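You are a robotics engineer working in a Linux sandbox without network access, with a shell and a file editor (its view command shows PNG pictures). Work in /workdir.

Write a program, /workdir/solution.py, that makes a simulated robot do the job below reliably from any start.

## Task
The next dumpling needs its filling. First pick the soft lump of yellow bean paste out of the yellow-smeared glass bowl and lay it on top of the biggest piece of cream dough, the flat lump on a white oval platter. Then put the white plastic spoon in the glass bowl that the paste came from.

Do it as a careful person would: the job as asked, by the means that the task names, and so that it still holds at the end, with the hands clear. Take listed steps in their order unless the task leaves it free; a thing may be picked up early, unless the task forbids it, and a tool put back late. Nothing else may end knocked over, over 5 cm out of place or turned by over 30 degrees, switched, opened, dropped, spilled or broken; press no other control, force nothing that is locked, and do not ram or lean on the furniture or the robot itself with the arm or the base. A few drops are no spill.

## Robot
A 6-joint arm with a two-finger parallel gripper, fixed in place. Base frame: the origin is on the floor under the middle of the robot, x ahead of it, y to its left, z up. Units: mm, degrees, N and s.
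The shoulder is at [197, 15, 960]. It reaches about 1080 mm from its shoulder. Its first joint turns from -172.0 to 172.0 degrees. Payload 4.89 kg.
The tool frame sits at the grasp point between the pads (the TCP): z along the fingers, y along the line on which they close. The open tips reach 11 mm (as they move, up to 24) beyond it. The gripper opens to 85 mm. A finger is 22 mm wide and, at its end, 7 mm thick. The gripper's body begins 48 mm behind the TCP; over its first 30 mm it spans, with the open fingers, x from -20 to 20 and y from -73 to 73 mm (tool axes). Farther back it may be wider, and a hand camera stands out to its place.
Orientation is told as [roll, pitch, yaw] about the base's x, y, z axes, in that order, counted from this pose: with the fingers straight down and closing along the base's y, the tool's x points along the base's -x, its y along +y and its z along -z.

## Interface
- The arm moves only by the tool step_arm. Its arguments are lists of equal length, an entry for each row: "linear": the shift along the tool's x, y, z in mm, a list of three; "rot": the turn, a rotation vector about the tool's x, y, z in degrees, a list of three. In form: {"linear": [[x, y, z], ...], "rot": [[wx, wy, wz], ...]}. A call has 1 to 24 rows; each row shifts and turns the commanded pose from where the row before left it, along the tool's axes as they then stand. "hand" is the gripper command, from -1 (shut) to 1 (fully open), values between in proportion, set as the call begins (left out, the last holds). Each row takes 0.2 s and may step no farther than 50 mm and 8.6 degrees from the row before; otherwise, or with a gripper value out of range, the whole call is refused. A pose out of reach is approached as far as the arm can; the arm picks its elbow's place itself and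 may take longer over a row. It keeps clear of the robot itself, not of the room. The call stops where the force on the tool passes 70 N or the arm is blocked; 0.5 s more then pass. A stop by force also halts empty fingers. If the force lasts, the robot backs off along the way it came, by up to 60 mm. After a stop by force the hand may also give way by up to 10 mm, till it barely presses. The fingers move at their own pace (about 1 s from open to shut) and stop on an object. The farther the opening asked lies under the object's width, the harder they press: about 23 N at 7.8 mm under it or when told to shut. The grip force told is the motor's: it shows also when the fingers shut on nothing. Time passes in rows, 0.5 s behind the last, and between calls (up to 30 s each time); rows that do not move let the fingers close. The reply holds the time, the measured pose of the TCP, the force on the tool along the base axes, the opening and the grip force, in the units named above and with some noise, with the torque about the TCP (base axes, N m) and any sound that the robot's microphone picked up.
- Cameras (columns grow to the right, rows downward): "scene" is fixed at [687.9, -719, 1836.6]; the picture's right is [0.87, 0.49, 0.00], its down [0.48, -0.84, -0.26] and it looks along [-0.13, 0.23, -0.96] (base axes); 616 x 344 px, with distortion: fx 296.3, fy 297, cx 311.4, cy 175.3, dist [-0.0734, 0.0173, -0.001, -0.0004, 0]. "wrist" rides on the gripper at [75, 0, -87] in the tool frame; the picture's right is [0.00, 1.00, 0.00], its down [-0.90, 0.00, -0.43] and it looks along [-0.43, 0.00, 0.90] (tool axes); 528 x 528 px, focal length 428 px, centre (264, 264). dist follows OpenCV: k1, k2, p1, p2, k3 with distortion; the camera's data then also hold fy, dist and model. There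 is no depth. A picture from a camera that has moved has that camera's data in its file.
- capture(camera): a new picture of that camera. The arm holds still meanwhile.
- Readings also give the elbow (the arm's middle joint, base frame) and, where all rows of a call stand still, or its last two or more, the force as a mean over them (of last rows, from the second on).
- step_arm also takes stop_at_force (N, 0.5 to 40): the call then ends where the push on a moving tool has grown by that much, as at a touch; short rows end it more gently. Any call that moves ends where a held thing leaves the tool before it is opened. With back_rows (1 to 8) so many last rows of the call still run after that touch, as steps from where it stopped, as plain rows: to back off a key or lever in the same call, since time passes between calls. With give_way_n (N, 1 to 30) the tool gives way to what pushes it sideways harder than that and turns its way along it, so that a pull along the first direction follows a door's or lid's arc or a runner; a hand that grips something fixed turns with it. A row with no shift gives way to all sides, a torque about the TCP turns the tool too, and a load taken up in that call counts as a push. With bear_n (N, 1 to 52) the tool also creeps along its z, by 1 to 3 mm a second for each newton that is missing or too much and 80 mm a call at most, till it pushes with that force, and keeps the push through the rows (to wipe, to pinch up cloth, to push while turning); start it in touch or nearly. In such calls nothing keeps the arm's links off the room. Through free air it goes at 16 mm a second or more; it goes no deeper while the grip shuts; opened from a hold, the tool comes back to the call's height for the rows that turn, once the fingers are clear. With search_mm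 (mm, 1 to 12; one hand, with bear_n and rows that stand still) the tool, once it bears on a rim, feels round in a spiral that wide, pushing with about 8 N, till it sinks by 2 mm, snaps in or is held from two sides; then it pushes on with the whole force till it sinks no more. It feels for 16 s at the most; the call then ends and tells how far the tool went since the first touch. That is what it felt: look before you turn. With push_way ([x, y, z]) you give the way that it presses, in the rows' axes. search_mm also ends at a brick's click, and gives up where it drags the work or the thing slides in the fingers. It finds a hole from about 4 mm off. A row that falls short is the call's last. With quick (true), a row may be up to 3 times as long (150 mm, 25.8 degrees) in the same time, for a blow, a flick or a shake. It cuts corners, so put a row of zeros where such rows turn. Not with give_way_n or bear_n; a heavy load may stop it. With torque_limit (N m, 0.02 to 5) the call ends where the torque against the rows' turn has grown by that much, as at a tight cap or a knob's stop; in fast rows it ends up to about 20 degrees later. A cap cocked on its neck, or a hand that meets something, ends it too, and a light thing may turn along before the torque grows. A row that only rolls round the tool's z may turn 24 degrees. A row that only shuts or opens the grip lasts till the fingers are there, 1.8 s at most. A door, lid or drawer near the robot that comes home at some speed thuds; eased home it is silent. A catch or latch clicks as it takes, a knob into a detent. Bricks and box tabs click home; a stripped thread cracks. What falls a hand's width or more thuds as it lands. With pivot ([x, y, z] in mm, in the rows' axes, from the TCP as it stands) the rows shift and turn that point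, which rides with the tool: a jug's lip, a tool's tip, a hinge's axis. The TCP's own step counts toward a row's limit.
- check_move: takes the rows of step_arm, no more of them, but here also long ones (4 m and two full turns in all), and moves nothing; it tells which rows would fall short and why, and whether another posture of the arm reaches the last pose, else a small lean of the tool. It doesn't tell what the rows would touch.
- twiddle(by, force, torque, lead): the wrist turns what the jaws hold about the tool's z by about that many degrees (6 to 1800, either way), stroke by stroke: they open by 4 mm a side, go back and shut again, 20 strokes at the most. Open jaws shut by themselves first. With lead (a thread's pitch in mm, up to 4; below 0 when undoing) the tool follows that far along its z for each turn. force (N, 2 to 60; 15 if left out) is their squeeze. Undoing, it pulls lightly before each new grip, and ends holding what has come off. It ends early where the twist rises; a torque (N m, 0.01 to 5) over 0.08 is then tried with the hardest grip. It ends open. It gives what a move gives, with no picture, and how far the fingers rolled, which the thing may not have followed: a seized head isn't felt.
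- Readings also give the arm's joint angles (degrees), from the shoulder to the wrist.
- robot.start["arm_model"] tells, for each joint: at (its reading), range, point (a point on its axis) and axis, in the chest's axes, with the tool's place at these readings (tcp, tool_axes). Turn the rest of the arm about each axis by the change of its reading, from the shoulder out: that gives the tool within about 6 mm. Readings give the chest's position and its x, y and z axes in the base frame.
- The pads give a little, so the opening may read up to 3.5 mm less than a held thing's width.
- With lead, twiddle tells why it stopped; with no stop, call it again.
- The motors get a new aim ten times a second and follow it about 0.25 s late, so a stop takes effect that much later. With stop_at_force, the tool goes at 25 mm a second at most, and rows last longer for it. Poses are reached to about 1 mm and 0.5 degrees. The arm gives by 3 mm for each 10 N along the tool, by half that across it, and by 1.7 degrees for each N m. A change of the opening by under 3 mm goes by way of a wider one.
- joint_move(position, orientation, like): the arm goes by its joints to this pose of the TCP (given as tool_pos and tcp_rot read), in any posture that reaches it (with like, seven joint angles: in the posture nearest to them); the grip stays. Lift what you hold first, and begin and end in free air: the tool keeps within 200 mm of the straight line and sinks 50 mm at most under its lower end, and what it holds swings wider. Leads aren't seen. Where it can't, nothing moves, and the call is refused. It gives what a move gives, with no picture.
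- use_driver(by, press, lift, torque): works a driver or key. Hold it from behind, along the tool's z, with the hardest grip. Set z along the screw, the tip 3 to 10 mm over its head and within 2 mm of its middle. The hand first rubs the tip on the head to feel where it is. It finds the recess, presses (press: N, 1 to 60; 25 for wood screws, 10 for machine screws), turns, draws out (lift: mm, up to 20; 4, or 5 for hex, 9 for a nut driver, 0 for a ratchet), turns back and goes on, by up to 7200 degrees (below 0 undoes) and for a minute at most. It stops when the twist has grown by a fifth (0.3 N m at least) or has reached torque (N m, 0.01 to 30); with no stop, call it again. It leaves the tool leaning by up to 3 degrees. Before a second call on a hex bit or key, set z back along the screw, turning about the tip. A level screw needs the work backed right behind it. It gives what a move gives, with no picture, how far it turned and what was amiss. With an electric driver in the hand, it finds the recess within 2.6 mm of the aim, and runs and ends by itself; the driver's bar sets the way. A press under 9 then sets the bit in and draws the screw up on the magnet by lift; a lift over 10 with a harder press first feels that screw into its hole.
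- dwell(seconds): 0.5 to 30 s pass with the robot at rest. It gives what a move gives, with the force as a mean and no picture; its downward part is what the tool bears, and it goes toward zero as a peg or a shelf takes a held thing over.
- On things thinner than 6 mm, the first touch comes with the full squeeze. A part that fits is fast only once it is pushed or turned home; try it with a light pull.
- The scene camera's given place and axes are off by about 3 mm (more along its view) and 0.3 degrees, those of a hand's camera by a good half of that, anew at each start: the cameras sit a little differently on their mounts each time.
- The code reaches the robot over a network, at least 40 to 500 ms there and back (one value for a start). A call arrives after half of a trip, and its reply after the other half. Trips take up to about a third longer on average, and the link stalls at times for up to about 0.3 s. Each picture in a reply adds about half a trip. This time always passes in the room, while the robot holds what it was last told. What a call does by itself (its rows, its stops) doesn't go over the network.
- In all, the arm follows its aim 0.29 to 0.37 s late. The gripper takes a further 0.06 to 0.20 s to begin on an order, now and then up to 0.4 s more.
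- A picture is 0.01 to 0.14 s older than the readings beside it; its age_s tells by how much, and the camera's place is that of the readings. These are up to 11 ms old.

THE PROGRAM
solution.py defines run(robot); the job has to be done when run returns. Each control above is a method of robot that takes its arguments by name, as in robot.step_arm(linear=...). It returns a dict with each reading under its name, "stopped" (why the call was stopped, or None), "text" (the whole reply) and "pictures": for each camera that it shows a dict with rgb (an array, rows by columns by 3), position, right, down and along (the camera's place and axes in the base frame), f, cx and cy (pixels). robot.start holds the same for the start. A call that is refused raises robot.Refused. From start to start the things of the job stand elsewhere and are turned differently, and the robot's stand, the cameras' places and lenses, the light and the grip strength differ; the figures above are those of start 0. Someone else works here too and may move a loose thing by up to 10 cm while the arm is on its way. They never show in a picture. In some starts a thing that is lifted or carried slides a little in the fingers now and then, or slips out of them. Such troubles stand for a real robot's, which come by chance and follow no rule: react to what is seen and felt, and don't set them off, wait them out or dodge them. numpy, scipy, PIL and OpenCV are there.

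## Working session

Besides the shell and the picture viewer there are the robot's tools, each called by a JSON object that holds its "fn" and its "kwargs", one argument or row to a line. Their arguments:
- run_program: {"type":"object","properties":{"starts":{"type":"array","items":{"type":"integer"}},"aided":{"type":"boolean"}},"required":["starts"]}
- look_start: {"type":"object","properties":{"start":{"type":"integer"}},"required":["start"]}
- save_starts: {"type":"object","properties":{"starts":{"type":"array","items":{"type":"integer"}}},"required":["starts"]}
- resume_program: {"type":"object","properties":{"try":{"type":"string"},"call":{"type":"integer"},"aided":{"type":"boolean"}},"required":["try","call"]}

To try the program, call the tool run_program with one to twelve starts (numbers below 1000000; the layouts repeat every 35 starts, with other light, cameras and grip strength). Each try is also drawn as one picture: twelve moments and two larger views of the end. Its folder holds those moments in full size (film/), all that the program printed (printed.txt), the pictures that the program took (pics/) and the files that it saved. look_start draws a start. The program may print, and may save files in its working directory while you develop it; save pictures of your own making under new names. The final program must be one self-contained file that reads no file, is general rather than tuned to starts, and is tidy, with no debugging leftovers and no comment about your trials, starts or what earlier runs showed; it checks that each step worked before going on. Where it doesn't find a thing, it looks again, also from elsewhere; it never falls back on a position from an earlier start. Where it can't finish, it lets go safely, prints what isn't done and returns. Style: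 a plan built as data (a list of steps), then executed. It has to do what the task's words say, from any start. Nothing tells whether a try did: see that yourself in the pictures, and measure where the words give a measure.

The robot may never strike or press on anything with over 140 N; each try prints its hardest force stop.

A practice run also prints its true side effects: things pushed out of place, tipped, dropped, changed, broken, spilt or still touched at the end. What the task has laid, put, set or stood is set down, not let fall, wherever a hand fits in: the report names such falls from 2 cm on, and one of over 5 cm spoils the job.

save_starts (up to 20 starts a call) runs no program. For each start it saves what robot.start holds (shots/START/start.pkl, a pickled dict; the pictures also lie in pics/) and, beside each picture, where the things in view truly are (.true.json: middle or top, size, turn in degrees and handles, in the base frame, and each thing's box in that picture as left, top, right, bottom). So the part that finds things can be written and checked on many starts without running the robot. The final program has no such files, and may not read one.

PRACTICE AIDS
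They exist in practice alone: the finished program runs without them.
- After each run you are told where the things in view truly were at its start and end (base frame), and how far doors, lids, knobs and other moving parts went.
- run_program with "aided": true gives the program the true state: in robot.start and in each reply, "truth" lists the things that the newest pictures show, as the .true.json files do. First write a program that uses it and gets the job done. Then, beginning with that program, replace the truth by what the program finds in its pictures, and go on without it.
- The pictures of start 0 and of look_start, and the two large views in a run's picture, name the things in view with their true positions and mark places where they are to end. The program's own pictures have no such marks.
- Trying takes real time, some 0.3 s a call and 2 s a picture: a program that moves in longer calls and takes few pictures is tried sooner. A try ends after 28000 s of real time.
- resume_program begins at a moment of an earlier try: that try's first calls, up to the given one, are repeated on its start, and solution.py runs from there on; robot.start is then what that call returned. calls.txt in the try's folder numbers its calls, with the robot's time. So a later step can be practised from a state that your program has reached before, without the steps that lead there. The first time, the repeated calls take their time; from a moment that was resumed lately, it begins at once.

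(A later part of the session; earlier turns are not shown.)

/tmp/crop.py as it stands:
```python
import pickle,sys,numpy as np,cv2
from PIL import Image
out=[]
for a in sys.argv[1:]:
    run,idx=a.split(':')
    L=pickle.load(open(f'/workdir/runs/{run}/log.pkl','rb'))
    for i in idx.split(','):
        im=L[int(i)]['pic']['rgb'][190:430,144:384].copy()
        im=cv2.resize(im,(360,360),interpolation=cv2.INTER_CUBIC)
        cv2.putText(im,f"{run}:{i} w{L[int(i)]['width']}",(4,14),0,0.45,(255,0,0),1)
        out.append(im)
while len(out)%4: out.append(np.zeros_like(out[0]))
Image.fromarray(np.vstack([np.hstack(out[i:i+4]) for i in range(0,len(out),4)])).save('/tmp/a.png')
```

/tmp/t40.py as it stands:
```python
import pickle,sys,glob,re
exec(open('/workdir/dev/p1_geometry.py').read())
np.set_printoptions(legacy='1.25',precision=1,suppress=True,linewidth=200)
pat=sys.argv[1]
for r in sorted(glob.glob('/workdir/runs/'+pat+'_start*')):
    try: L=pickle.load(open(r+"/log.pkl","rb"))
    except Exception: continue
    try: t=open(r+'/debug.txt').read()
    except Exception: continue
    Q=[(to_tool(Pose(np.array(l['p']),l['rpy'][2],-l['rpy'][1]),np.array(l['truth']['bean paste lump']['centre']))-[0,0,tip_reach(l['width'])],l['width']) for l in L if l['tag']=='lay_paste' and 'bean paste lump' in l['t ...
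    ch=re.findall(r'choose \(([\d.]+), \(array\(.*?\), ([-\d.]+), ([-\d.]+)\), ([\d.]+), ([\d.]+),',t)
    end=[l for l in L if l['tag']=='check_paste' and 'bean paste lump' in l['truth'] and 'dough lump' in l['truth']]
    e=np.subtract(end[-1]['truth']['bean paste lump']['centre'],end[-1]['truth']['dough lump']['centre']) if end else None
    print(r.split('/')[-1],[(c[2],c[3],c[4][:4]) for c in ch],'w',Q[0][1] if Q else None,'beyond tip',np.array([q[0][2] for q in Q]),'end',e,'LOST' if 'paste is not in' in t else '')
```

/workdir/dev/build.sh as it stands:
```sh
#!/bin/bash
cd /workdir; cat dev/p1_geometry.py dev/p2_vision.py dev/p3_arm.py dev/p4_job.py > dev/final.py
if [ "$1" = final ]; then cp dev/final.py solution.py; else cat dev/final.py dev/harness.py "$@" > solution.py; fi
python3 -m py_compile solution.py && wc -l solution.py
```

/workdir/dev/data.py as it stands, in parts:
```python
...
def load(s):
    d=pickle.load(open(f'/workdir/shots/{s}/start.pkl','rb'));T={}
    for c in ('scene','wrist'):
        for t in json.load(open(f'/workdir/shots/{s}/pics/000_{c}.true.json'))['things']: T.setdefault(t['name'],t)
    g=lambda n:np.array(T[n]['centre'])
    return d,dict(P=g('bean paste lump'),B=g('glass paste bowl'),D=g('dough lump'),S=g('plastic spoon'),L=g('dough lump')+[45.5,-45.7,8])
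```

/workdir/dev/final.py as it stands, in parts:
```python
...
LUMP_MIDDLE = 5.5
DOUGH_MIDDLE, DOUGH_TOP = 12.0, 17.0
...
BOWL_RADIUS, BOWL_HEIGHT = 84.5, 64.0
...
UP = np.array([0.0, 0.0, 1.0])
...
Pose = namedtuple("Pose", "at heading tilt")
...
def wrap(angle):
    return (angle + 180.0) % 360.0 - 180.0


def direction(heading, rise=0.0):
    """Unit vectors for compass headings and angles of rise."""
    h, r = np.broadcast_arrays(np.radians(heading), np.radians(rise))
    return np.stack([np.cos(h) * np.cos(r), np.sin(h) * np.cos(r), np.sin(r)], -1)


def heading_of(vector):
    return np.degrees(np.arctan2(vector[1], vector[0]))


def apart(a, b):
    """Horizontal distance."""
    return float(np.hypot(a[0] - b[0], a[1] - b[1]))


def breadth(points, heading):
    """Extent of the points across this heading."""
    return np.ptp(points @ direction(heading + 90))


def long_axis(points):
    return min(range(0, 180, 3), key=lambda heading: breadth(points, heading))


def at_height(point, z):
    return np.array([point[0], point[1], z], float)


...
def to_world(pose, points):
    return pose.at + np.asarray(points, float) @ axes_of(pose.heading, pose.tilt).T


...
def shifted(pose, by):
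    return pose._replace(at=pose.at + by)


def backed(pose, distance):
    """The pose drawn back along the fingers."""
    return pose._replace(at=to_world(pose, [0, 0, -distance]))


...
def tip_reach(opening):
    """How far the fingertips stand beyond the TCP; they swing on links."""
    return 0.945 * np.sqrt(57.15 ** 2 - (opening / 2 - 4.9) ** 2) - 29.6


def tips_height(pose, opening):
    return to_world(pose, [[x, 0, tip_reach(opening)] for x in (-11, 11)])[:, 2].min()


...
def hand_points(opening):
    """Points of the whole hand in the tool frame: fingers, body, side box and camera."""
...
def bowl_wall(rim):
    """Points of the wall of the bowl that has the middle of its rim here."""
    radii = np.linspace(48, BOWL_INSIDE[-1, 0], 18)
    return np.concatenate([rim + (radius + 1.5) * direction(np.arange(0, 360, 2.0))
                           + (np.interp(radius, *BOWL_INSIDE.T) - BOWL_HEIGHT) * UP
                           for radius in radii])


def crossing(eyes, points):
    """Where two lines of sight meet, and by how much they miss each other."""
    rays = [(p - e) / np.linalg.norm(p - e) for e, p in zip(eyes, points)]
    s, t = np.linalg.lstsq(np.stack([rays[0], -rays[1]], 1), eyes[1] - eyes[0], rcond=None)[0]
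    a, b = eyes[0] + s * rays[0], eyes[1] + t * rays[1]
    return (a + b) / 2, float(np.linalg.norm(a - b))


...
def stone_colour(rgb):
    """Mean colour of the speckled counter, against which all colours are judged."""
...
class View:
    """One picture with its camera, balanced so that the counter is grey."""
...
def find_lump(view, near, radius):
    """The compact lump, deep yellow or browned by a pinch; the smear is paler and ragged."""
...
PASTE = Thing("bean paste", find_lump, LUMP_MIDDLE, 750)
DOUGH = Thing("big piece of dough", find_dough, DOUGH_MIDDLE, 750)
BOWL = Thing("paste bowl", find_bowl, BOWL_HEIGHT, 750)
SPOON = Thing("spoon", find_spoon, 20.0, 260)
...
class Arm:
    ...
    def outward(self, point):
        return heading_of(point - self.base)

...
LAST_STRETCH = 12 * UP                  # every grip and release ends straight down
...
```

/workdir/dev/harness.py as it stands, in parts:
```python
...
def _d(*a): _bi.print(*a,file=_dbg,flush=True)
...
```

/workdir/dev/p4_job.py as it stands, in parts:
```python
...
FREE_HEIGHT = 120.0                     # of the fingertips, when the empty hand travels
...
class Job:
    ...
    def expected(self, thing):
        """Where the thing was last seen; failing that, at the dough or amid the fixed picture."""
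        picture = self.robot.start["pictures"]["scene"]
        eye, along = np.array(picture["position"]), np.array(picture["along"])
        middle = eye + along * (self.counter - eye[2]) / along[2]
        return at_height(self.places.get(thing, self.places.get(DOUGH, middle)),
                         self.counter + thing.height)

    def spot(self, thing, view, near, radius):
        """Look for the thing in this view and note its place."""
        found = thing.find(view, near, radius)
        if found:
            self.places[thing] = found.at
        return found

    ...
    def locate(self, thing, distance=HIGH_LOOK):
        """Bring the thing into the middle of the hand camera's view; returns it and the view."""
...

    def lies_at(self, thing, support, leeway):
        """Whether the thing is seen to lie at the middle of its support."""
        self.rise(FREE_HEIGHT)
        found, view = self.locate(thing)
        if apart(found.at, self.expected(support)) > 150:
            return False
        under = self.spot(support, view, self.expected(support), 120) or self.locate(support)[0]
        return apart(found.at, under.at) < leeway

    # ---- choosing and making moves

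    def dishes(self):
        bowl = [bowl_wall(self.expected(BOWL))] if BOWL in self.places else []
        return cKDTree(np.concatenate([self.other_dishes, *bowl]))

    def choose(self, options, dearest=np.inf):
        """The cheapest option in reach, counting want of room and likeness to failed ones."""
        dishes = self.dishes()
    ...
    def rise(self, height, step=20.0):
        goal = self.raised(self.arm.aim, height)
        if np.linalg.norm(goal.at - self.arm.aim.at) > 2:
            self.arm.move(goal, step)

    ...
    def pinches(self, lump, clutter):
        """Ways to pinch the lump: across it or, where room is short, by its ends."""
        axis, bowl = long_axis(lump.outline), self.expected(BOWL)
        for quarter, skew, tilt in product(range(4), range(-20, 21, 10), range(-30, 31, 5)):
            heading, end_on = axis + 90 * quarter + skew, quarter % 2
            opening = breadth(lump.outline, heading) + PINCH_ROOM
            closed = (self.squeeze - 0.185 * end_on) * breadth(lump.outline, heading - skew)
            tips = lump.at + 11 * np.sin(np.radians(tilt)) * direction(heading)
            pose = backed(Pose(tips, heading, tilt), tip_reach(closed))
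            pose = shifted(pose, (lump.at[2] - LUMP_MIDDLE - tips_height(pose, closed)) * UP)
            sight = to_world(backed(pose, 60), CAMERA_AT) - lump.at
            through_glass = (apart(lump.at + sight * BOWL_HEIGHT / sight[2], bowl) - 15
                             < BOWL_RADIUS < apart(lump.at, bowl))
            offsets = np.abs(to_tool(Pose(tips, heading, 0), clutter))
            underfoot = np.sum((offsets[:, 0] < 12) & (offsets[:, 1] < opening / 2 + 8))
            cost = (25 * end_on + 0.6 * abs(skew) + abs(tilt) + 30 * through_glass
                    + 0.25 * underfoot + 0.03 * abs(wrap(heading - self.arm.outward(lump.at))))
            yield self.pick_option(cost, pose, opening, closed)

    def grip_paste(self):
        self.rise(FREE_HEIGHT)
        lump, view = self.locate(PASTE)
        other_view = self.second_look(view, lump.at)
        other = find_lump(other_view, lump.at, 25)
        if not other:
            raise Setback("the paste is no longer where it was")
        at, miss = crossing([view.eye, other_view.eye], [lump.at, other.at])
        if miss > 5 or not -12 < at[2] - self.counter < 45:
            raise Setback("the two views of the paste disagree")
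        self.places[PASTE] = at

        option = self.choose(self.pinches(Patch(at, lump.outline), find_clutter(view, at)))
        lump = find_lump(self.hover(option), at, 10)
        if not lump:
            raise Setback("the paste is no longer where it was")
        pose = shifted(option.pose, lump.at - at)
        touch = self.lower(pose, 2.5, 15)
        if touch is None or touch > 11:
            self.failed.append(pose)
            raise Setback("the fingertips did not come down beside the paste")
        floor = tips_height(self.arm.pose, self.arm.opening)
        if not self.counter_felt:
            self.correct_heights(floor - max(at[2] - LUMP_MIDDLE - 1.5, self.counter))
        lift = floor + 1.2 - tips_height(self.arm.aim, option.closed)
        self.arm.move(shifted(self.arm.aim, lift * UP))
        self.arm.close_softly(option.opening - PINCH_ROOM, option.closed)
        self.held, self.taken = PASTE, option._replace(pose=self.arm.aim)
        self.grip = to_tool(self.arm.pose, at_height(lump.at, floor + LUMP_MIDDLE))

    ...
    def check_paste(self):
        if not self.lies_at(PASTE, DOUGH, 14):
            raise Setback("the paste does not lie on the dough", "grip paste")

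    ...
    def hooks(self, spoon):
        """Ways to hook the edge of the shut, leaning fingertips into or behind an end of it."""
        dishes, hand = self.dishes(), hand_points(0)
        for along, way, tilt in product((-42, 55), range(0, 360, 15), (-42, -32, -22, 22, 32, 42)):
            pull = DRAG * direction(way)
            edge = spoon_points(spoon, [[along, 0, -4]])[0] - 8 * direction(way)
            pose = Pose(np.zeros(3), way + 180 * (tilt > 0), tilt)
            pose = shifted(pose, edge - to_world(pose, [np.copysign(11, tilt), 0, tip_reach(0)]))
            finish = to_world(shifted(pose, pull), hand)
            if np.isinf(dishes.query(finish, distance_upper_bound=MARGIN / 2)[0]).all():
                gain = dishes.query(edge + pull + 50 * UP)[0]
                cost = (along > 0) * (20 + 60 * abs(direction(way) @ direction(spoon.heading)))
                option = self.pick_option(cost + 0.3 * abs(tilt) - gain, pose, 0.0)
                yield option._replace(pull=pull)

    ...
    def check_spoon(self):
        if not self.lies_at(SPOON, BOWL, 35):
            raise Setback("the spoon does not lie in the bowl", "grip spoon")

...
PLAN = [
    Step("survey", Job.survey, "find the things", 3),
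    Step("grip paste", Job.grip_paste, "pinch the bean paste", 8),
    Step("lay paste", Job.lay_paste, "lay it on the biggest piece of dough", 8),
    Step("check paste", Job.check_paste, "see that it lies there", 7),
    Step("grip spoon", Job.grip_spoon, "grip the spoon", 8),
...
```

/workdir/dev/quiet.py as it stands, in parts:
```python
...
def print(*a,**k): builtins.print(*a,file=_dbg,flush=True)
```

View /tmp/a.png

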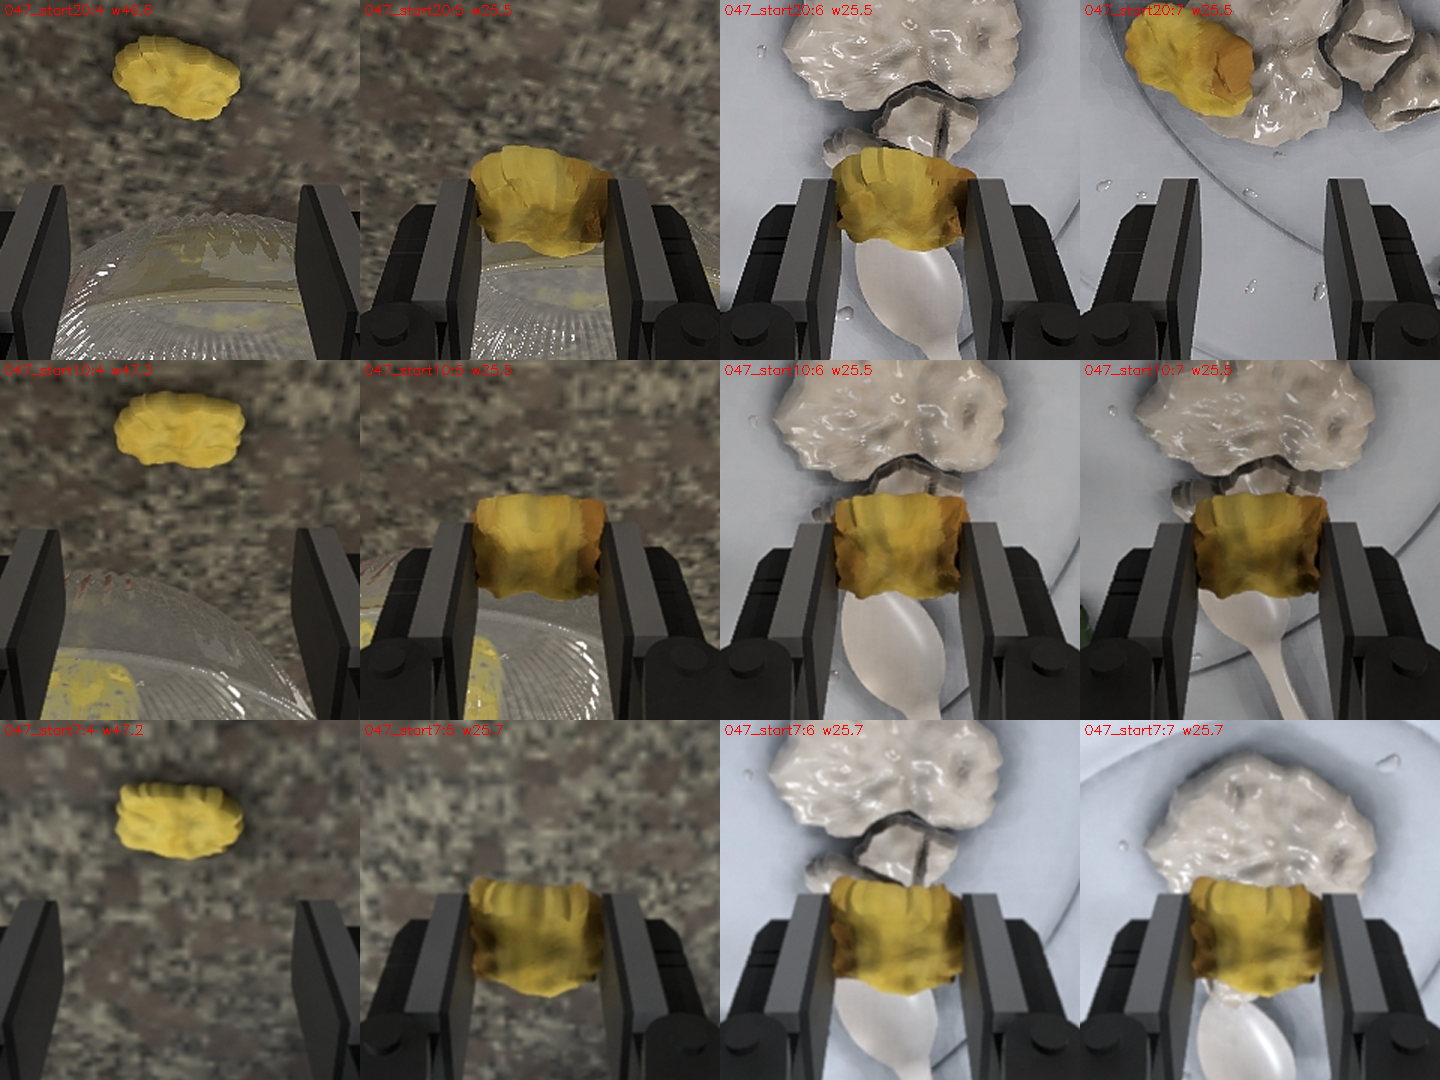

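```bash
cd /workdir; python3 - <<'EOF'
import re
p='dev/p4_job.py'; s=open(p).read()
old=s[s.index("    def lies_at(self"):s.index("    # ---- choosing and making moves")]
new='''    def lies_at(self, thing, support, height, leeway):
        """Whether the thing, taken to be at this height, lies at the middle of its support."""
        self.rise(FREE_HEIGHT)
        found, view = self.locate(thing)
        if apart(found.at, self.expected(support)) > 150:
            return False
        under = self.spot(support, view, self.expected(support), 120) or self.locate(support)[0]
        resting = level_crossing(view.eye, found.at - view.eye, self.counter + height)
        return apart(resting, under.at) < leeway

'''
s=s.replace(old,new)
s=s.replace('''        eye, along = np.array(picture["position"]), np.array(picture["along"])
        middle = eye + along * (self.counter - eye[2]) / along[2]
''','''        middle = level_crossing(np.array(picture["position"]), np.array(picture["along"]),
                                self.counter)
''')
s=s.replace('self.lies_at(PASTE, DOUGH, 14)','self.lies_at(PASTE, DOUGH, DOUGH_TOP + LUMP_MIDDLE, 12)')
s=s.replace('self.lies_at(SPOON, BOWL, 35)','self.lies_at(SPOON, BOWL, BOWL_HEIGHT / 2, 35)')
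s=s.replace('''            tips = lump.at + 11 * np.sin(np.radians(tilt)) * direction(heading)
''','''            tips = lump.at + np.clip(0.3 * tilt, -6, 6) * direction(heading)
''')
s=s.replace('''            cost = (25 * end_on + 0.6 * abs(skew) + abs(tilt) + 30 * through_glass
                    + 0.25 * underfoot + 0.03 * abs(wrap(heading - self.arm.outward(lump.at))))
''','''            cost = (0.6 * abs(skew) + abs(tilt) + end_on * (25 + abs(skew) + 0.1 * tilt ** 2)
                    + 30 * through_glass + 0.25 * underfoot
                    + 0.03 * abs(wrap(heading - self.arm.outward(lump.at))))
''')
s=s.replace("lift = floor + 1.2 - tips_height","lift = floor + 0.5 - tips_height")
s=s.replace('"""Ways to hook the edge of the shut, leaning fingertips into or behind an end of it."""','"""Ways to set the shut, leaning fingertips in the spoon\'s hollow or behind its handle."""')
open(p,'w').write(s)
p='dev/p1_geometry.py'; s=open(p).read()
s=s.replace('''def crossing(eyes, points):''','''def level_crossing(eye, sight, z):
    """Where a line of sight passes this height."""
    return eye + sight * (z - eye[2]) / sight[2]


def crossing(eyes, points):''')
open(p,'w').write(s)
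EOF
cat > dev/pasteonly.py <<'EOF'
del PLAN[4:]
EOF
cat >> dev/harness.py <<'EOF'
_lc=level_crossing
def level_crossing(e,s,z):
    r=_lc(e,s,z)
    if 'lies_at' in _tb.extract_stack()[-2].name: _d('       resting',r)
    return r
EOF
dev/build.sh dev/pasteonly.py; awk 'length>100' dev/final.py
```

```text
1163 solution.py
```

{"fn": "run_program", "kwargs": {
  "starts": [10,45,80,20,55,90],
  "aided": true
}}

```text
start 10: the program ran to its end; ended at 92 s after 38 calls; force stops 0; side effects: none; picture: runs/048_start10/film.png
truly, at the start (base frame, mm): bean paste lump middle [671.0, -489.0, 805.0]; dough lump middle [677.0, -207.0, 810.0]; plastic spoon middle [788.0, -227.0, 823.0], turned -174.0 degrees; glass paste bowl middle [575.0, -539.0, 832.0], turned 18.0 degrees; leaf shred middle [512.0, -388.0, 801.0]; leaf shred middle [518.0, -397.0, 801.0]
truly, at the end (base frame, mm): bean paste lump middle [677.0, -207.0, 821.0]; dough lump middle [677.0, -207.0, 810.0]; plastic spoon middle [788.0, -227.0, 823.0], turned -174.0 degrees; glass paste bowl middle [575.0, -539.0, 832.0], turned 18.0 degrees; dough piece middle [706.0, -209.0, 811.0]; dough piece middle [713.0, -228.0, 811.0]; oval platter middle [723.0, -252.0, 818.0], turned -150.0 degrees; untied leaf parcel middle [771.0, -309.0, 810.0]; untied leaf parcel middle [739.0, -339.0, 811.0]; rice bowl middle [978.0, -381.0, 826.0], turned -135.0 degrees; glass oil bowl middle [921.0, -508.0, 832.0], turned -135.0 degrees
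truly, parts that move: top island drawer unit drawer slides from 0 (shut) to 475 (open) mm: 0 at the start, 0 to 0 on the way, 0 at the end
Done: the paste lies on the dough and the spoon in the paste bowl.

start 45: the program ran to its end; ended at 85 s after 38 calls; force stops 0; side effects: none; picture: runs/048_start45/film.png
truly, at the start (base frame, mm): bean paste lump middle [671.0, -489.0, 805.0]; dough lump middle [677.0, -207.0, 810.0]; plastic spoon middle [788.0, -227.0, 823.0], turned -174.0 degrees; glass paste bowl middle [575.0, -539.0, 832.0], turned 18.0 degrees; dough piece middle [706.0, -209.0, 811.0]; dough piece middle [713.0, -228.0, 811.0]; oval platter middle [723.0, -252.0, 818.0], turned -150.0 degrees; untied leaf parcel middle [771.0, -309.0, 810.0]; untied leaf parcel middle [739.0, -339.0, 811.0]
truly, at the end (base frame, mm): bean paste lump middle [674.0, -207.0, 821.0]; dough lump middle [677.0, -207.0, 810.0]; plastic spoon middle [788.0, -227.0, 823.0], turned -174.0 degrees; glass paste bowl middle [575.0, -539.0, 832.0], turned 18.0 degrees; dough piece middle [706.0, -209.0, 811.0]; dough piece middle [713.0, -228.0, 811.0]; oval platter middle [723.0, -252.0, 818.0], turned -150.0 degrees; untied leaf parcel middle [771.0, -309.0, 810.0]; untied leaf parcel middle [739.0, -339.0, 811.0]; rice bowl middle [978.0, -381.0, 826.0], turned -135.0 degrees; tied leaf parcel middle [1029.0, -147.0, 813.0]; glass oil bowl middle [921.0, -508.0, 832.0], turned -135.0 degrees
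truly, parts that move: top island drawer unit drawer slides from 0 (shut) to 475 (open) mm: 0 at the start, 0 to 0 on the way, 0 at the end
Done: the paste lies on the dough and the spoon in the paste bowl.

start 80: the program ran to its end; ended at 92 s after 38 calls; force stops 0; side effects: none; picture: runs/048_start80/film.png
truly, at the start (base frame, mm): bean paste lump middle [671.0, -489.0, 805.0]; dough lump middle [677.0, -207.0, 810.0]; plastic spoon middle [788.0, -227.0, 823.0], turned -174.0 degrees; glass paste bowl middle [575.0, -539.0, 832.0], turned 18.0 degrees; leaf shred middle [512.0, -388.0, 801.0]; leaf shred middle [518.0, -397.0, 801.0]; oval platter middle [723.0, -252.0, 818.0], turned -150.0 degrees; dough piece middle [706.0, -209.0, 811.0]; dough piece middle [713.0, -228.0, 811.0]
truly, at the end (base frame, mm): bean paste lump middle [676.0, -207.0, 821.0]; dough lump middle [677.0, -207.0, 810.0]; plastic spoon middle [788.0, -227.0, 823.0], turned -174.0 degrees; glass paste bowl middle [575.0, -539.0, 832.0], turned 18.0 degrees; dough piece middle [706.0, -209.0, 811.0]; dough piece middle [713.0, -228.0, 811.0]; oval platter middle [723.0, -252.0, 818.0], turned -150.0 degrees; untied leaf parcel middle [771.0, -309.0, 810.0]; untied leaf parcel middle [739.0, -339.0, 811.0]; leaf shred middle [518.0, -397.0, 801.0]; rice bowl middle [978.0, -381.0, 826.0], turned -135.0 degrees; glass oil bowl middle [921.0, -508.0, 832.0], turned -135.0 degrees
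truly, parts that move: top island drawer unit drawer slides from 0 (shut) to 475 (open) mm: 0 at the start, 0 to 0 on the way, 0 at the end
Done: the paste lies on the dough and the spoon in the paste bowl.

start 20: the program ran to its end; ended at 87 s after 36 calls; force stops 0; side effects: none; picture: runs/048_start20/film.png
truly, at the start (base frame, mm): bean paste lump middle [706.0, -525.0, 805.0]; dough lump middle [712.0, -242.0, 810.0]; plastic spoon middle [824.0, -263.0, 823.0], turned -174.0 degrees; glass paste bowl middle [670.0, -621.0, 832.0], turned -136.0 degrees; dough piece middle [741.0, -245.0, 811.0]; dough piece middle [749.0, -263.0, 811.0]; oval platter middle [758.0, -288.0, 818.0], turned -151.0 degrees
truly, at the end (base frame, mm): bean paste lump middle [713.0, -241.0, 821.0]; dough lump middle [712.0, -242.0, 810.0]; plastic spoon middle [824.0, -263.0, 823.0], turned -174.0 degrees; glass paste bowl middle [670.0, -621.0, 832.0], turned -136.0 degrees; dough piece middle [741.0, -245.0, 811.0]; dough piece middle [749.0, -263.0, 811.0]; oval platter middle [758.0, -288.0, 818.0], turned -151.0 degrees; untied leaf parcel middle [806.0, -345.0, 810.0]; untied leaf parcel middle [775.0, -375.0, 811.0]; rice bowl middle [1013.0, -417.0, 826.0], turned -135.0 degrees; glass oil bowl middle [956.0, -544.0, 832.0], turned -135.0 degrees
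truly, parts that move: top island drawer unit drawer slides from 0 (shut) to 475 (open) mm: 0 at the start, 0 to 0 on the way, 0 at the end
Done: the paste lies on the dough and the spoon in the paste bowl.

start 55: the program ran to its end; ended at 94 s after 36 calls; force stops 0; side effects: none; picture: runs/048_start55/film.png
truly, at the start (base frame, mm): bean paste lump middle [706.0, -524.0, 805.0]; dough lump middle [712.0, -242.0, 810.0]; plastic spoon middle [824.0, -263.0, 823.0], turned -174.0 degrees; glass paste bowl middle [670.0, -621.0, 832.0], turned -136.0 degrees; leaf shred middle [547.0, -424.0, 801.0]; leaf shred middle [553.0, -433.0, 801.0]
truly, at the end (base frame, mm): bean paste lump middle [712.0, -238.0, 821.0]; dough lump middle [712.0, -242.0, 810.0]; plastic spoon middle [824.0, -263.0, 823.0], turned -174.0 degrees; glass paste bowl middle [670.0, -621.0, 832.0], turned -136.0 degrees; dough piece middle [741.0, -245.0, 811.0]; dough piece middle [749.0, -263.0, 811.0]; oval platter middle [758.0, -288.0, 818.0], turned -150.0 degrees; untied leaf parcel middle [806.0, -345.0, 810.0]; untied leaf parcel middle [775.0, -374.0, 811.0]; rice bowl middle [1013.0, -417.0, 826.0], turned -135.0 degrees; glass oil bowl middle [956.0, -544.0, 832.0], turned -135.0 degrees
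truly, parts that move: top island drawer unit drawer slides from 0 (shut) to 475 (open) mm: 0 at the start, 0 to 0 on the way, 0 at the end
Done: the paste lies on the dough and the spoon in the paste bowl.

start 90: the program ran to its end; ended at 84 s after 36 calls; force stops 0; side effects: none; picture: runs/048_start90/film.png
truly, at the start (base frame, mm): bean paste lump middle [706.0, -524.0, 805.0]; dough lump middle [712.0, -242.0, 810.0]; plastic spoon middle [824.0, -263.0, 823.0], turned -174.0 degrees; glass paste bowl middle [670.0, -621.0, 832.0], turned -136.0 degrees; leaf shred middle [547.0, -424.0, 801.0]; leaf shred middle [553.0, -433.0, 801.0]
truly, at the end (base frame, mm): bean paste lump middle [713.0, -254.0, 820.0]; dough lump middle [712.0, -242.0, 810.0]; plastic spoon middle [824.0, -263.0, 823.0], turned -174.0 degrees; glass paste bowl middle [670.0, -621.0, 832.0], turned -136.0 degrees; dough piece middle [741.0, -245.0, 811.0]; dough piece middle [749.0, -263.0, 811.0]; oval platter middle [758.0, -288.0, 818.0], turned -150.0 degrees; untied leaf parcel middle [806.0, -345.0, 810.0]; untied leaf parcel middle [775.0, -374.0, 811.0]; leaf shred middle [547.0, -424.0, 801.0]; leaf shred middle [553.0, -433.0, 801.0]; rice bowl middle [1013.0, -417.0, 826.0], turned -135.0 degrees; glass oil bowl middle [956.0, -544.0, 832.0], turned -135.0 degrees
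truly, parts that move: top island drawer unit drawer slides from 0 (shut) to 475 (open) mm: 0 at the start, 0 to 0 on the way, 0 at the end
Done: the paste lies on the dough and the spoon in the paste bowl.
```

```bash
cd /workdir; python3 /tmp/t40.py "048"; tail -22 runs/048_start90/debug.txt | cut -c1-220; python3 /tmp/crop.py 048_start90:5,6,7,8 048_start55:5,6,7,8 048_start20:5,6,7,8
```

```text
048_start10 [('10.0', '47.8', '25.4')] w 25.6 beyond tip [-2.5 -2.8 -2.5] end [ 0.  0. 11.] 
048_start20 [('20.0', '46.3', '25.2')] w 25.5 beyond tip [-1.   0.1 -0.1] end [ 1.  1. 11.] 
048_start45 [('5.0', '46.8', '25.2')] w 24.6 beyond tip [-3.4 -4.  -3.6] end [-3.  0. 11.] 
048_start55 [('15.0', '46.2', '25.1')] w 25.7 beyond tip [-2.1 -1.2 -1.4] end [ 0.  4. 11.] 
048_start80 [('5.0', '47.0', '24.9')] w 24.8 beyond tip [-3.4 -3.2 -3.4] end [-1.  0. 11.] 
048_start90 [('15.0', '45.8', '25.2')] w 25.5 beyond tip [-1.3 -0.6  1. ] end [  1. -12.  10.] 
       find_lump (array([ 713.6, -503.8,  881.7]), 18, '->', (array([ 712.4, -502.8,  881.7]),), array([34.6, 22.6]))
27 t=64.7 lay_paste/locate/look/move/send 16 {} [731.4, -255.4, 887.0] [-0.2, 4.9, -21.0] w 25.5 0.1 F [-0.3, -0.4, -0.3]  
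28 PIC 6 wrist lay_paste/locate/look/view_of
      TRUE bean paste lump [727.0, -253.0, 864.0] None None
       spot ('big piece of dough', array([ 710.3, -247.1,  812.1]), 120, '->', (array([ 708.8, -241.7,  812.1]),))
       choose (29.7, (array([ 707.6, -243.2,  844.7]), -295.0, 14.7), 34.5, None, 'counter', 800.1)
29 t=69.1 lay_paste/move/send 15 {} [707.6, -242.7, 883.0] [0.1, -14.7, 64.9] w 25.5 0.1 F [-0.9, 0.0, -0.6]  
30 PIC 7 wrist lay_paste/paste_in_hand/view_of
      TRUE bean paste lump [708.0, -240.0, 858.0] None None
       find_lump (array([ 708.8, -241.3,  862. ]), 18, '->', (array([ 707.8, -243.3,  862. ]),), array([25.5, 22.4]))
31 t=72.2 lay_paste/lower/feel/send 8 {'stop_at_force': 2.5} [708.6, -241.2, 856.0] [0.1, -14.6, 64.9] w 25.5 0.1 F [0.1, 0.4, -0.1]  
32 t=75.0 lay_paste/lower/feel/send 9 {'stop_at_force': 1.5} [708.5, -240.8, 844.4] [0.0, -14.6, 64.9] w 25.5 0.8 F [0.6, 0.0, 0.7] stopped in row 9: the force on the tool changed by as much as was asked; the commanded p
       lower -0.2554128773388129
33 t=76.4 lay_paste/release/set_opening 1 {'hand': -0.19} [708.5, -240.9, 844.5] [0.0, -14.6, 64.9] w 34.6 0.1 F [0.2, -0.3, 0.1]  
34 t=79.2 lay_paste/release/rise/move/send 9 {} [698.3, -264.6, 945.5] [0.0, -14.6, 64.9] w 34.8 0.0 F [-0.8, 0.3, 0.6]  
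35 t=83.1 check_paste/lies_at/locate/look/move/send 15 {} [699.4, -238.6, 1018.5] [0.2, 4.9, -20.1] w 34.8 0.1 F [1.4, 0.3, -0.4]  
36 PIC 8 wrist check_paste/lies_at/locate/look/view_of
      TRUE bean paste lump [713.0, -254.0, 820.0] None None
       spot ('bean paste', array([ 708.8, -241.7,  822.6]), 120, '->', (array([ 713. , -254.6,  822.6]),))
       spot ('big piece of dough', array([ 708.8, -241.7,  812.1]), 120, '->', (array([ 710.9, -246.4,  812.1]),))
       resting [ 713.  -254.6  822.6]
PRINT Done: the paste lies on the dough and the spoon in the paste bowl.
```

View /tmp/a.png

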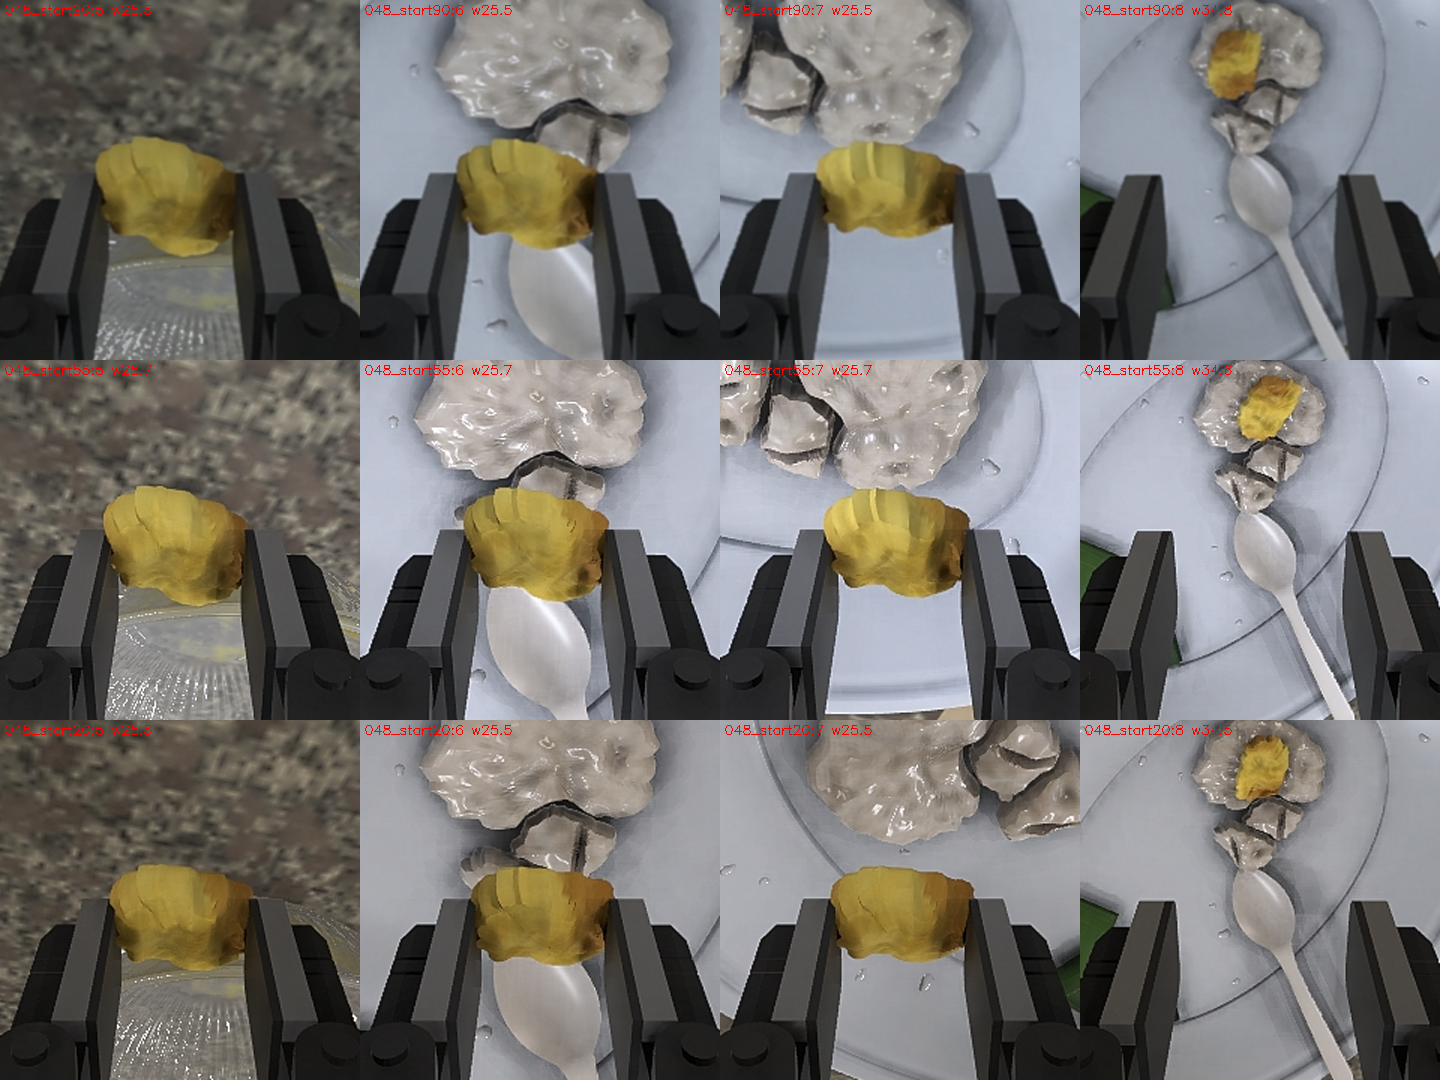

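```bash
cd /workdir; cat > /tmp/t41.py <<'EOF'
import pickle,numpy as np,types
exec(open('/workdir/dev/final.py').read())
np.set_printoptions(legacy='1.25',precision=1,suppress=True,linewidth=200)
import os
for run in ['048_start90','048_start10']:
    L=pickle.load(open(f'/workdir/runs/{run}/log.pkl','rb'))
    l=L[2]; v=View(l['pic'],stone_colour(L[0]['pic']['rgb']))
    at=np.array(l['truth']['bean paste lump']['centre'],float); bowl=at_height(l['truth']['glass paste bowl']['centre'],864)
    lump=find_lump(v,at,20); axis=long_axis(lump.outline); print(run,axis,heading_of(bowl-at),apart(at,bowl))
    tree=cKDTree(bowl_wall(bowl))
    for q in (1,3):
      for skew in (-20,-10,0,10,20):
        row=[]
        for tilt in (0,5,10,15,20):
            heading=axis+90*q+skew; opening=breadth(lump.outline,heading)+11; cl=25.2
            if direction(heading)@(bowl-at)<0: tilt=-tilt
            tips=at+np.clip(0.3*tilt,-6,6)*direction(heading)
            pose=backed(Pose(tips,heading,tilt),tip_reach(cl)); pose=shifted(pose,(800-tips_height(pose,cl))*UP)
            way=[pose]+[backed(shifted(pose,LAST_STRETCH),b) for b in (0,20,40,70)]
            h=hand_points(opening); d=tree.query(np.concatenate([to_world(s,h) for s in way]))[0]
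            k=d.argmin(); row.append('%5.1f(%d %s)'%(d.min(),k//len(h),h[k%len(h)].round()))
        print(q,skew,*row)
EOF
python3 /tmp/t41.py
```

```text
048_start90 135 -110.36160327538616 103.46496991735899
1 -20   1.0(1 [  0.  44. -20.])   0.8(2 [-11.  31.  12.])   1.2(2 [-12.  24.  -5.])   0.8(2 [-12.  29.   1.])   0.4(2 [-12.  34.   1.])
1 -10   0.7(3 [-11.  24.  17.])   0.4(0 [-19.  24. -25.])   1.0(2 [-12.  30.  -5.])   1.2(0 [-17.  44. -20.])   1.7(0 [-19.  48. -25.])
1 0   1.1(3 [-11.  27.  12.])   0.6(0 [-19.  48. -25.])   0.7(1 [-17.  44. -20.])   2.6(1 [-19.  48. -25.])   3.8(1 [-17.  44. -20.])
1 10   1.1(1 [-19.  35. -25.])   1.8(1 [-19.  23. -25.])   3.7(1 [-19.  23. -25.])   6.9(1 [-19.  23. -25.])   9.8(1 [-17.  23. -20.])
1 20   3.9(0 [-19.  23. -37.])   4.9(1 [-19.  23. -24.])   7.5(1 [-19.  23. -24.])  10.7(1 [-19.  23. -24.])  13.8(1 [-17.  23. -20.])
3 -20   1.0(1 [  0. -44. -20.])   0.8(2 [ 11. -31.  12.])   1.2(2 [ 12. -24.  -5.])   0.8(2 [ 12. -29.   1.])   0.4(2 [ 12. -34.   1.])
3 -10   0.7(3 [ 11. -24.  17.])   0.4(0 [ 19. -24. -25.])   1.0(2 [ 12. -30.  -5.])   1.2(0 [ 17. -44. -20.])   1.7(0 [ 19. -48. -25.])
3 0   1.1(3 [ 11. -27.  12.])   0.6(0 [ 19. -48. -25.])   0.7(1 [ 17. -44. -20.])   2.6(1 [ 19. -48. -25.])   3.8(1 [ 17. -44. -20.])
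3 10   1.1(1 [ 19. -35. -25.])   1.8(1 [ 19. -23. -25.])   3.7(1 [ 19. -23. -25.])   6.9(1 [ 19. -23. -25.])   9.8(1 [ 17. -23. -20.])
3 20   3.9(0 [ 19. -23. -37.])   4.9(1 [ 19. -23. -24.])   7.5(1 [ 19. -23. -24.])  10.7(1 [ 19. -23. -24.])  13.8(1 [ 17. -23. -20.])
048_start10 135 -152.48799737614854 108.24047302187847
1 -20   8.3(0 [-19.  23. -37.])  10.4(1 [-19.  23. -24.])  13.2(1 [-19.  23. -24.])  16.3(1 [-19.  23. -24.])  19.4(1 [-17.  23. -20.])
1 -10   6.3(0 [-19. -24. -37.])   8.3(1 [-19. -24. -25.])  11.1(1 [-19. -24. -25.])  14.3(1 [-19. -24. -25.])  17.4(1 [-17. -24. -20.])
1 0   3.3(1 [-19. -36. -25.])   4.0(1 [-19. -36. -25.])   6.7(1 [-19. -36. -25.])   9.9(1 [-19. -36. -25.])  12.8(1 [-17. -34. -20.])
1 10   0.9(1 [-19. -23. -25.])   1.6(1 [-19. -23. -25.])   1.6(1 [-19. -47. -25.])   3.5(1 [-19. -47. -25.])   6.0(1 [-17. -44. -20.])
1 20   0.9(3 [-11. -31.  12.])   1.0(0 [-17. -44. -20.])   0.4(1 [-15. -40. -15.])   2.1(0 [-19. -47. -24.])   1.6(0 [-19. -47. -24.])
3 -20   8.3(0 [ 19. -23. -37.])  10.4(1 [ 19. -23. -24.])  13.2(1 [ 19. -23. -24.])  16.3(1 [ 19. -23. -24.])  19.4(1 [ 17. -23. -20.])
3 -10   6.3(0 [ 19.  24. -37.])   8.3(1 [ 19.  24. -25.])  11.1(1 [ 19.  24. -25.])  14.3(1 [ 19.  24. -25.])  17.4(1 [ 17.  24. -20.])
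3 0   3.3(1 [ 19.  36. -25.])   4.0(1 [ 19.  36. -25.])   6.7(1 [ 19.  36. -25.])   9.9(1 [ 19.  36. -25.])  12.8(1 [ 17.  34. -20.])
3 10   0.9(1 [ 19.  23. -25.])   1.6(1 [ 19.  23. -25.])   1.6(1 [ 19.  47. -25.])   3.5(1 [ 19.  47. -25.])   6.0(1 [ 17.  44. -20.])
3 20   0.9(3 [11. 31. 12.])   1.0(0 [ 17.  44. -20.])   0.4(1 [ 15.  40. -15.])   2.1(0 [ 19.  47. -24.])   1.6(0 [ 19.  47. -24.])
```

```bash
cd /workdir; python3 - <<'EOF'
p='dev/p4_job.py'; s=open(p).read()
s=s.replace('''            closed = (self.squeeze - 0.185 * end_on) * breadth(lump.outline, heading - skew)
''','''            width = breadth(lump.outline, heading - skew) * np.cos(np.radians(skew))
            closed = (self.squeeze - 0.185 * end_on) * width
''')
open(p,'w').write(s)
EOF
dev/build.sh dev/pasteonly.py; awk 'length>100' dev/final.py
```

```text
1164 solution.py
```

{"fn": "run_program", "kwargs": {
  "starts": [90,20,55,19],
  "aided": true
}}

```text
start 90: the program ran to its end; ended at 87 s after 38 calls; force stops 0; side effects: none; picture: runs/049_start90/film.png
truly, at the start (base frame, mm): bean paste lump middle [706.0, -524.0, 805.0]; dough lump middle [712.0, -242.0, 810.0]; plastic spoon middle [824.0, -263.0, 823.0], turned -174.0 degrees; glass paste bowl middle [670.0, -621.0, 832.0], turned -136.0 degrees; leaf shred middle [547.0, -424.0, 801.0]; leaf shred middle [553.0, -433.0, 801.0]
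truly, at the end (base frame, mm): bean paste lump middle [708.0, -240.0, 821.0]; dough lump middle [712.0, -242.0, 810.0]; plastic spoon middle [824.0, -263.0, 823.0], turned -174.0 degrees; glass paste bowl middle [670.0, -621.0, 832.0], turned -136.0 degrees; dough piece middle [741.0, -245.0, 811.0]; dough piece middle [749.0, -263.0, 811.0]; oval platter middle [758.0, -288.0, 818.0], turned -150.0 degrees; untied leaf parcel middle [806.0, -345.0, 810.0]; untied leaf parcel middle [775.0, -374.0, 811.0]; leaf shred middle [547.0, -424.0, 801.0]; leaf shred middle [553.0, -433.0, 801.0]; rice bowl middle [1013.0, -417.0, 826.0], turned -135.0 degrees; glass oil bowl middle [956.0, -544.0, 832.0], turned -135.0 degrees
truly, parts that move: top island drawer unit drawer slides from 0 (shut) to 475 (open) mm: 0 at the start, 0 to 0 on the way, 0 at the end
Done: the paste lies on the dough and the spoon in the paste bowl.

start 20: the program ran to its end; ended at 70 s after 34 calls; force stops 0; side effects: none; picture: runs/049_start20/film.png
truly, at the start (base frame, mm): bean paste lump middle [706.0, -525.0, 805.0]; dough lump middle [712.0, -242.0, 810.0]; plastic spoon middle [824.0, -263.0, 823.0], turned -174.0 degrees; glass paste bowl middle [670.0, -621.0, 832.0], turned -136.0 degrees; dough piece middle [741.0, -245.0, 811.0]; dough piece middle [749.0, -263.0, 811.0]; oval platter middle [758.0, -288.0, 818.0], turned -151.0 degrees
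truly, at the end (base frame, mm): bean paste lump middle [710.0, -243.0, 821.0]; dough lump middle [712.0, -242.0, 810.0]; plastic spoon middle [824.0, -263.0, 823.0], turned -174.0 degrees; glass paste bowl middle [670.0, -621.0, 832.0], turned -136.0 degrees; dough piece middle [741.0, -245.0, 811.0]; dough piece middle [749.0, -263.0, 811.0]; oval platter middle [758.0, -288.0, 818.0], turned -151.0 degrees; untied leaf parcel middle [806.0, -345.0, 810.0]; untied leaf parcel middle [775.0, -375.0, 811.0]; rice bowl middle [1013.0, -417.0, 826.0], turned -135.0 degrees; glass oil bowl middle [956.0, -544.0, 832.0], turned -135.0 degrees
truly, parts that move: top island drawer unit drawer slides from 0 (shut) to 475 (open) mm: 0 at the start, 0 to 0 on the way, 0 at the end
Done: the paste lies on the dough and the spoon in the paste bowl.

start 55: the program ran to its end; ended at 85 s after 38 calls; force stops 0; side effects: none; picture: runs/049_start55/film.png
truly, at the start (base frame, mm): bean paste lump middle [706.0, -524.0, 805.0]; dough lump middle [712.0, -242.0, 810.0]; plastic spoon middle [824.0, -263.0, 823.0], turned -174.0 degrees; glass paste bowl middle [670.0, -621.0, 832.0], turned -136.0 degrees; leaf shred middle [547.0, -424.0, 801.0]; leaf shred middle [553.0, -433.0, 801.0]
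truly, at the end (base frame, mm): bean paste lump middle [707.0, -237.0, 820.0]; dough lump middle [712.0, -242.0, 810.0]; plastic spoon middle [824.0, -263.0, 823.0], turned -174.0 degrees; glass paste bowl middle [670.0, -621.0, 832.0], turned -136.0 degrees; dough piece middle [741.0, -245.0, 811.0]; dough piece middle [749.0, -263.0, 811.0]; oval platter middle [758.0, -288.0, 818.0], turned -150.0 degrees; untied leaf parcel middle [806.0, -345.0, 810.0]; untied leaf parcel middle [775.0, -374.0, 811.0]; rice bowl middle [1013.0, -417.0, 826.0], turned -135.0 degrees; glass oil bowl middle [956.0, -544.0, 832.0], turned -135.0 degrees
truly, parts that move: top island drawer unit drawer slides from 0 (shut) to 475 (open) mm: 0 at the start, 0 to 0 on the way, 0 at the end
Done: the paste lies on the dough and the spoon in the paste bowl.

start 19: the program ran to its end; ended at 127 s after 63 calls; force stops 0; side effects: none; picture: runs/049_start19/film.png
truly, at the start (base frame, mm): bean paste lump middle [741.0, -560.0, 805.0]; dough lump middle [748.0, -277.0, 810.0]; plastic spoon middle [859.0, -298.0, 823.0], turned -174.0 degrees; glass paste bowl middle [721.0, -680.0, 832.0], turned -168.0 degrees; leaf shred middle [582.0, -459.0, 801.0]; leaf shred middle [588.0, -468.0, 801.0]; dough piece middle [776.0, -280.0, 811.0]; dough piece middle [784.0, -298.0, 811.0]; oval platter middle [793.0, -323.0, 818.0], turned -151.0 degrees; untied leaf parcel middle [810.0, -410.0, 811.0]; untied leaf parcel middle [842.0, -380.0, 810.0]
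truly, at the end (base frame, mm): bean paste lump middle [743.0, -274.0, 822.0]; dough lump middle [748.0, -277.0, 810.0]; plastic spoon middle [859.0, -298.0, 823.0], turned -174.0 degrees; glass paste bowl middle [721.0, -680.0, 832.0], turned -168.0 degrees; dough piece middle [776.0, -280.0, 811.0]; dough piece middle [784.0, -298.0, 811.0]; oval platter middle [793.0, -323.0, 818.0], turned -151.0 degrees; untied leaf parcel middle [842.0, -380.0, 810.0]; untied leaf parcel middle [810.0, -410.0, 811.0]; leaf shred middle [582.0, -459.0, 801.0]; leaf shred middle [588.0, -468.0, 801.0]; rice bowl middle [1049.0, -452.0, 826.0], turned -135.0 degrees; tied leaf parcel middle [1089.0, -186.0, 810.0]; tied leaf parcel middle [1099.0, -218.0, 813.0]; leaf tie middle [1119.0, -260.0, 817.0]; glass oil bowl middle [992.0, -579.0, 832.0], turned -135.0 degrees
truly, parts that move: top island drawer unit drawer slides from 0 (shut) to 475 (open) mm: 0 at the start, 0 to 0 on the way, 0 at the end
lay paste: the bean paste is not in the hand
check paste: the paste does not lie on the dough
Done: the paste lies on the dough and the spoon in the paste bowl.
```

```bash
cd /workdir; python3 /tmp/t40.py "049"
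```

```text
049_start19 [('10.0', '36.8', '17.8'), ('5.0', '47.6', '23.8')] w 18.0 beyond tip [74.2 -5.2 -5.6 -5.6] end [-5.  3. 12.] LOST
049_start20 [('30.0', '37.1', '17.8')] w 18.2 beyond tip [-2.  -2.3 -1.9] end [-2. -1. 11.] 
049_start55 [('15.0', '45.7', '23.4')] w 23.3 beyond tip [-2.1 -1.7 -1.2] end [-5.  5. 10.] 
049_start90 [('15.0', '45.7', '23.4')] w 23.6 beyond tip [-0.8 -1.  -0.6] end [-4.  2. 11.] 
```

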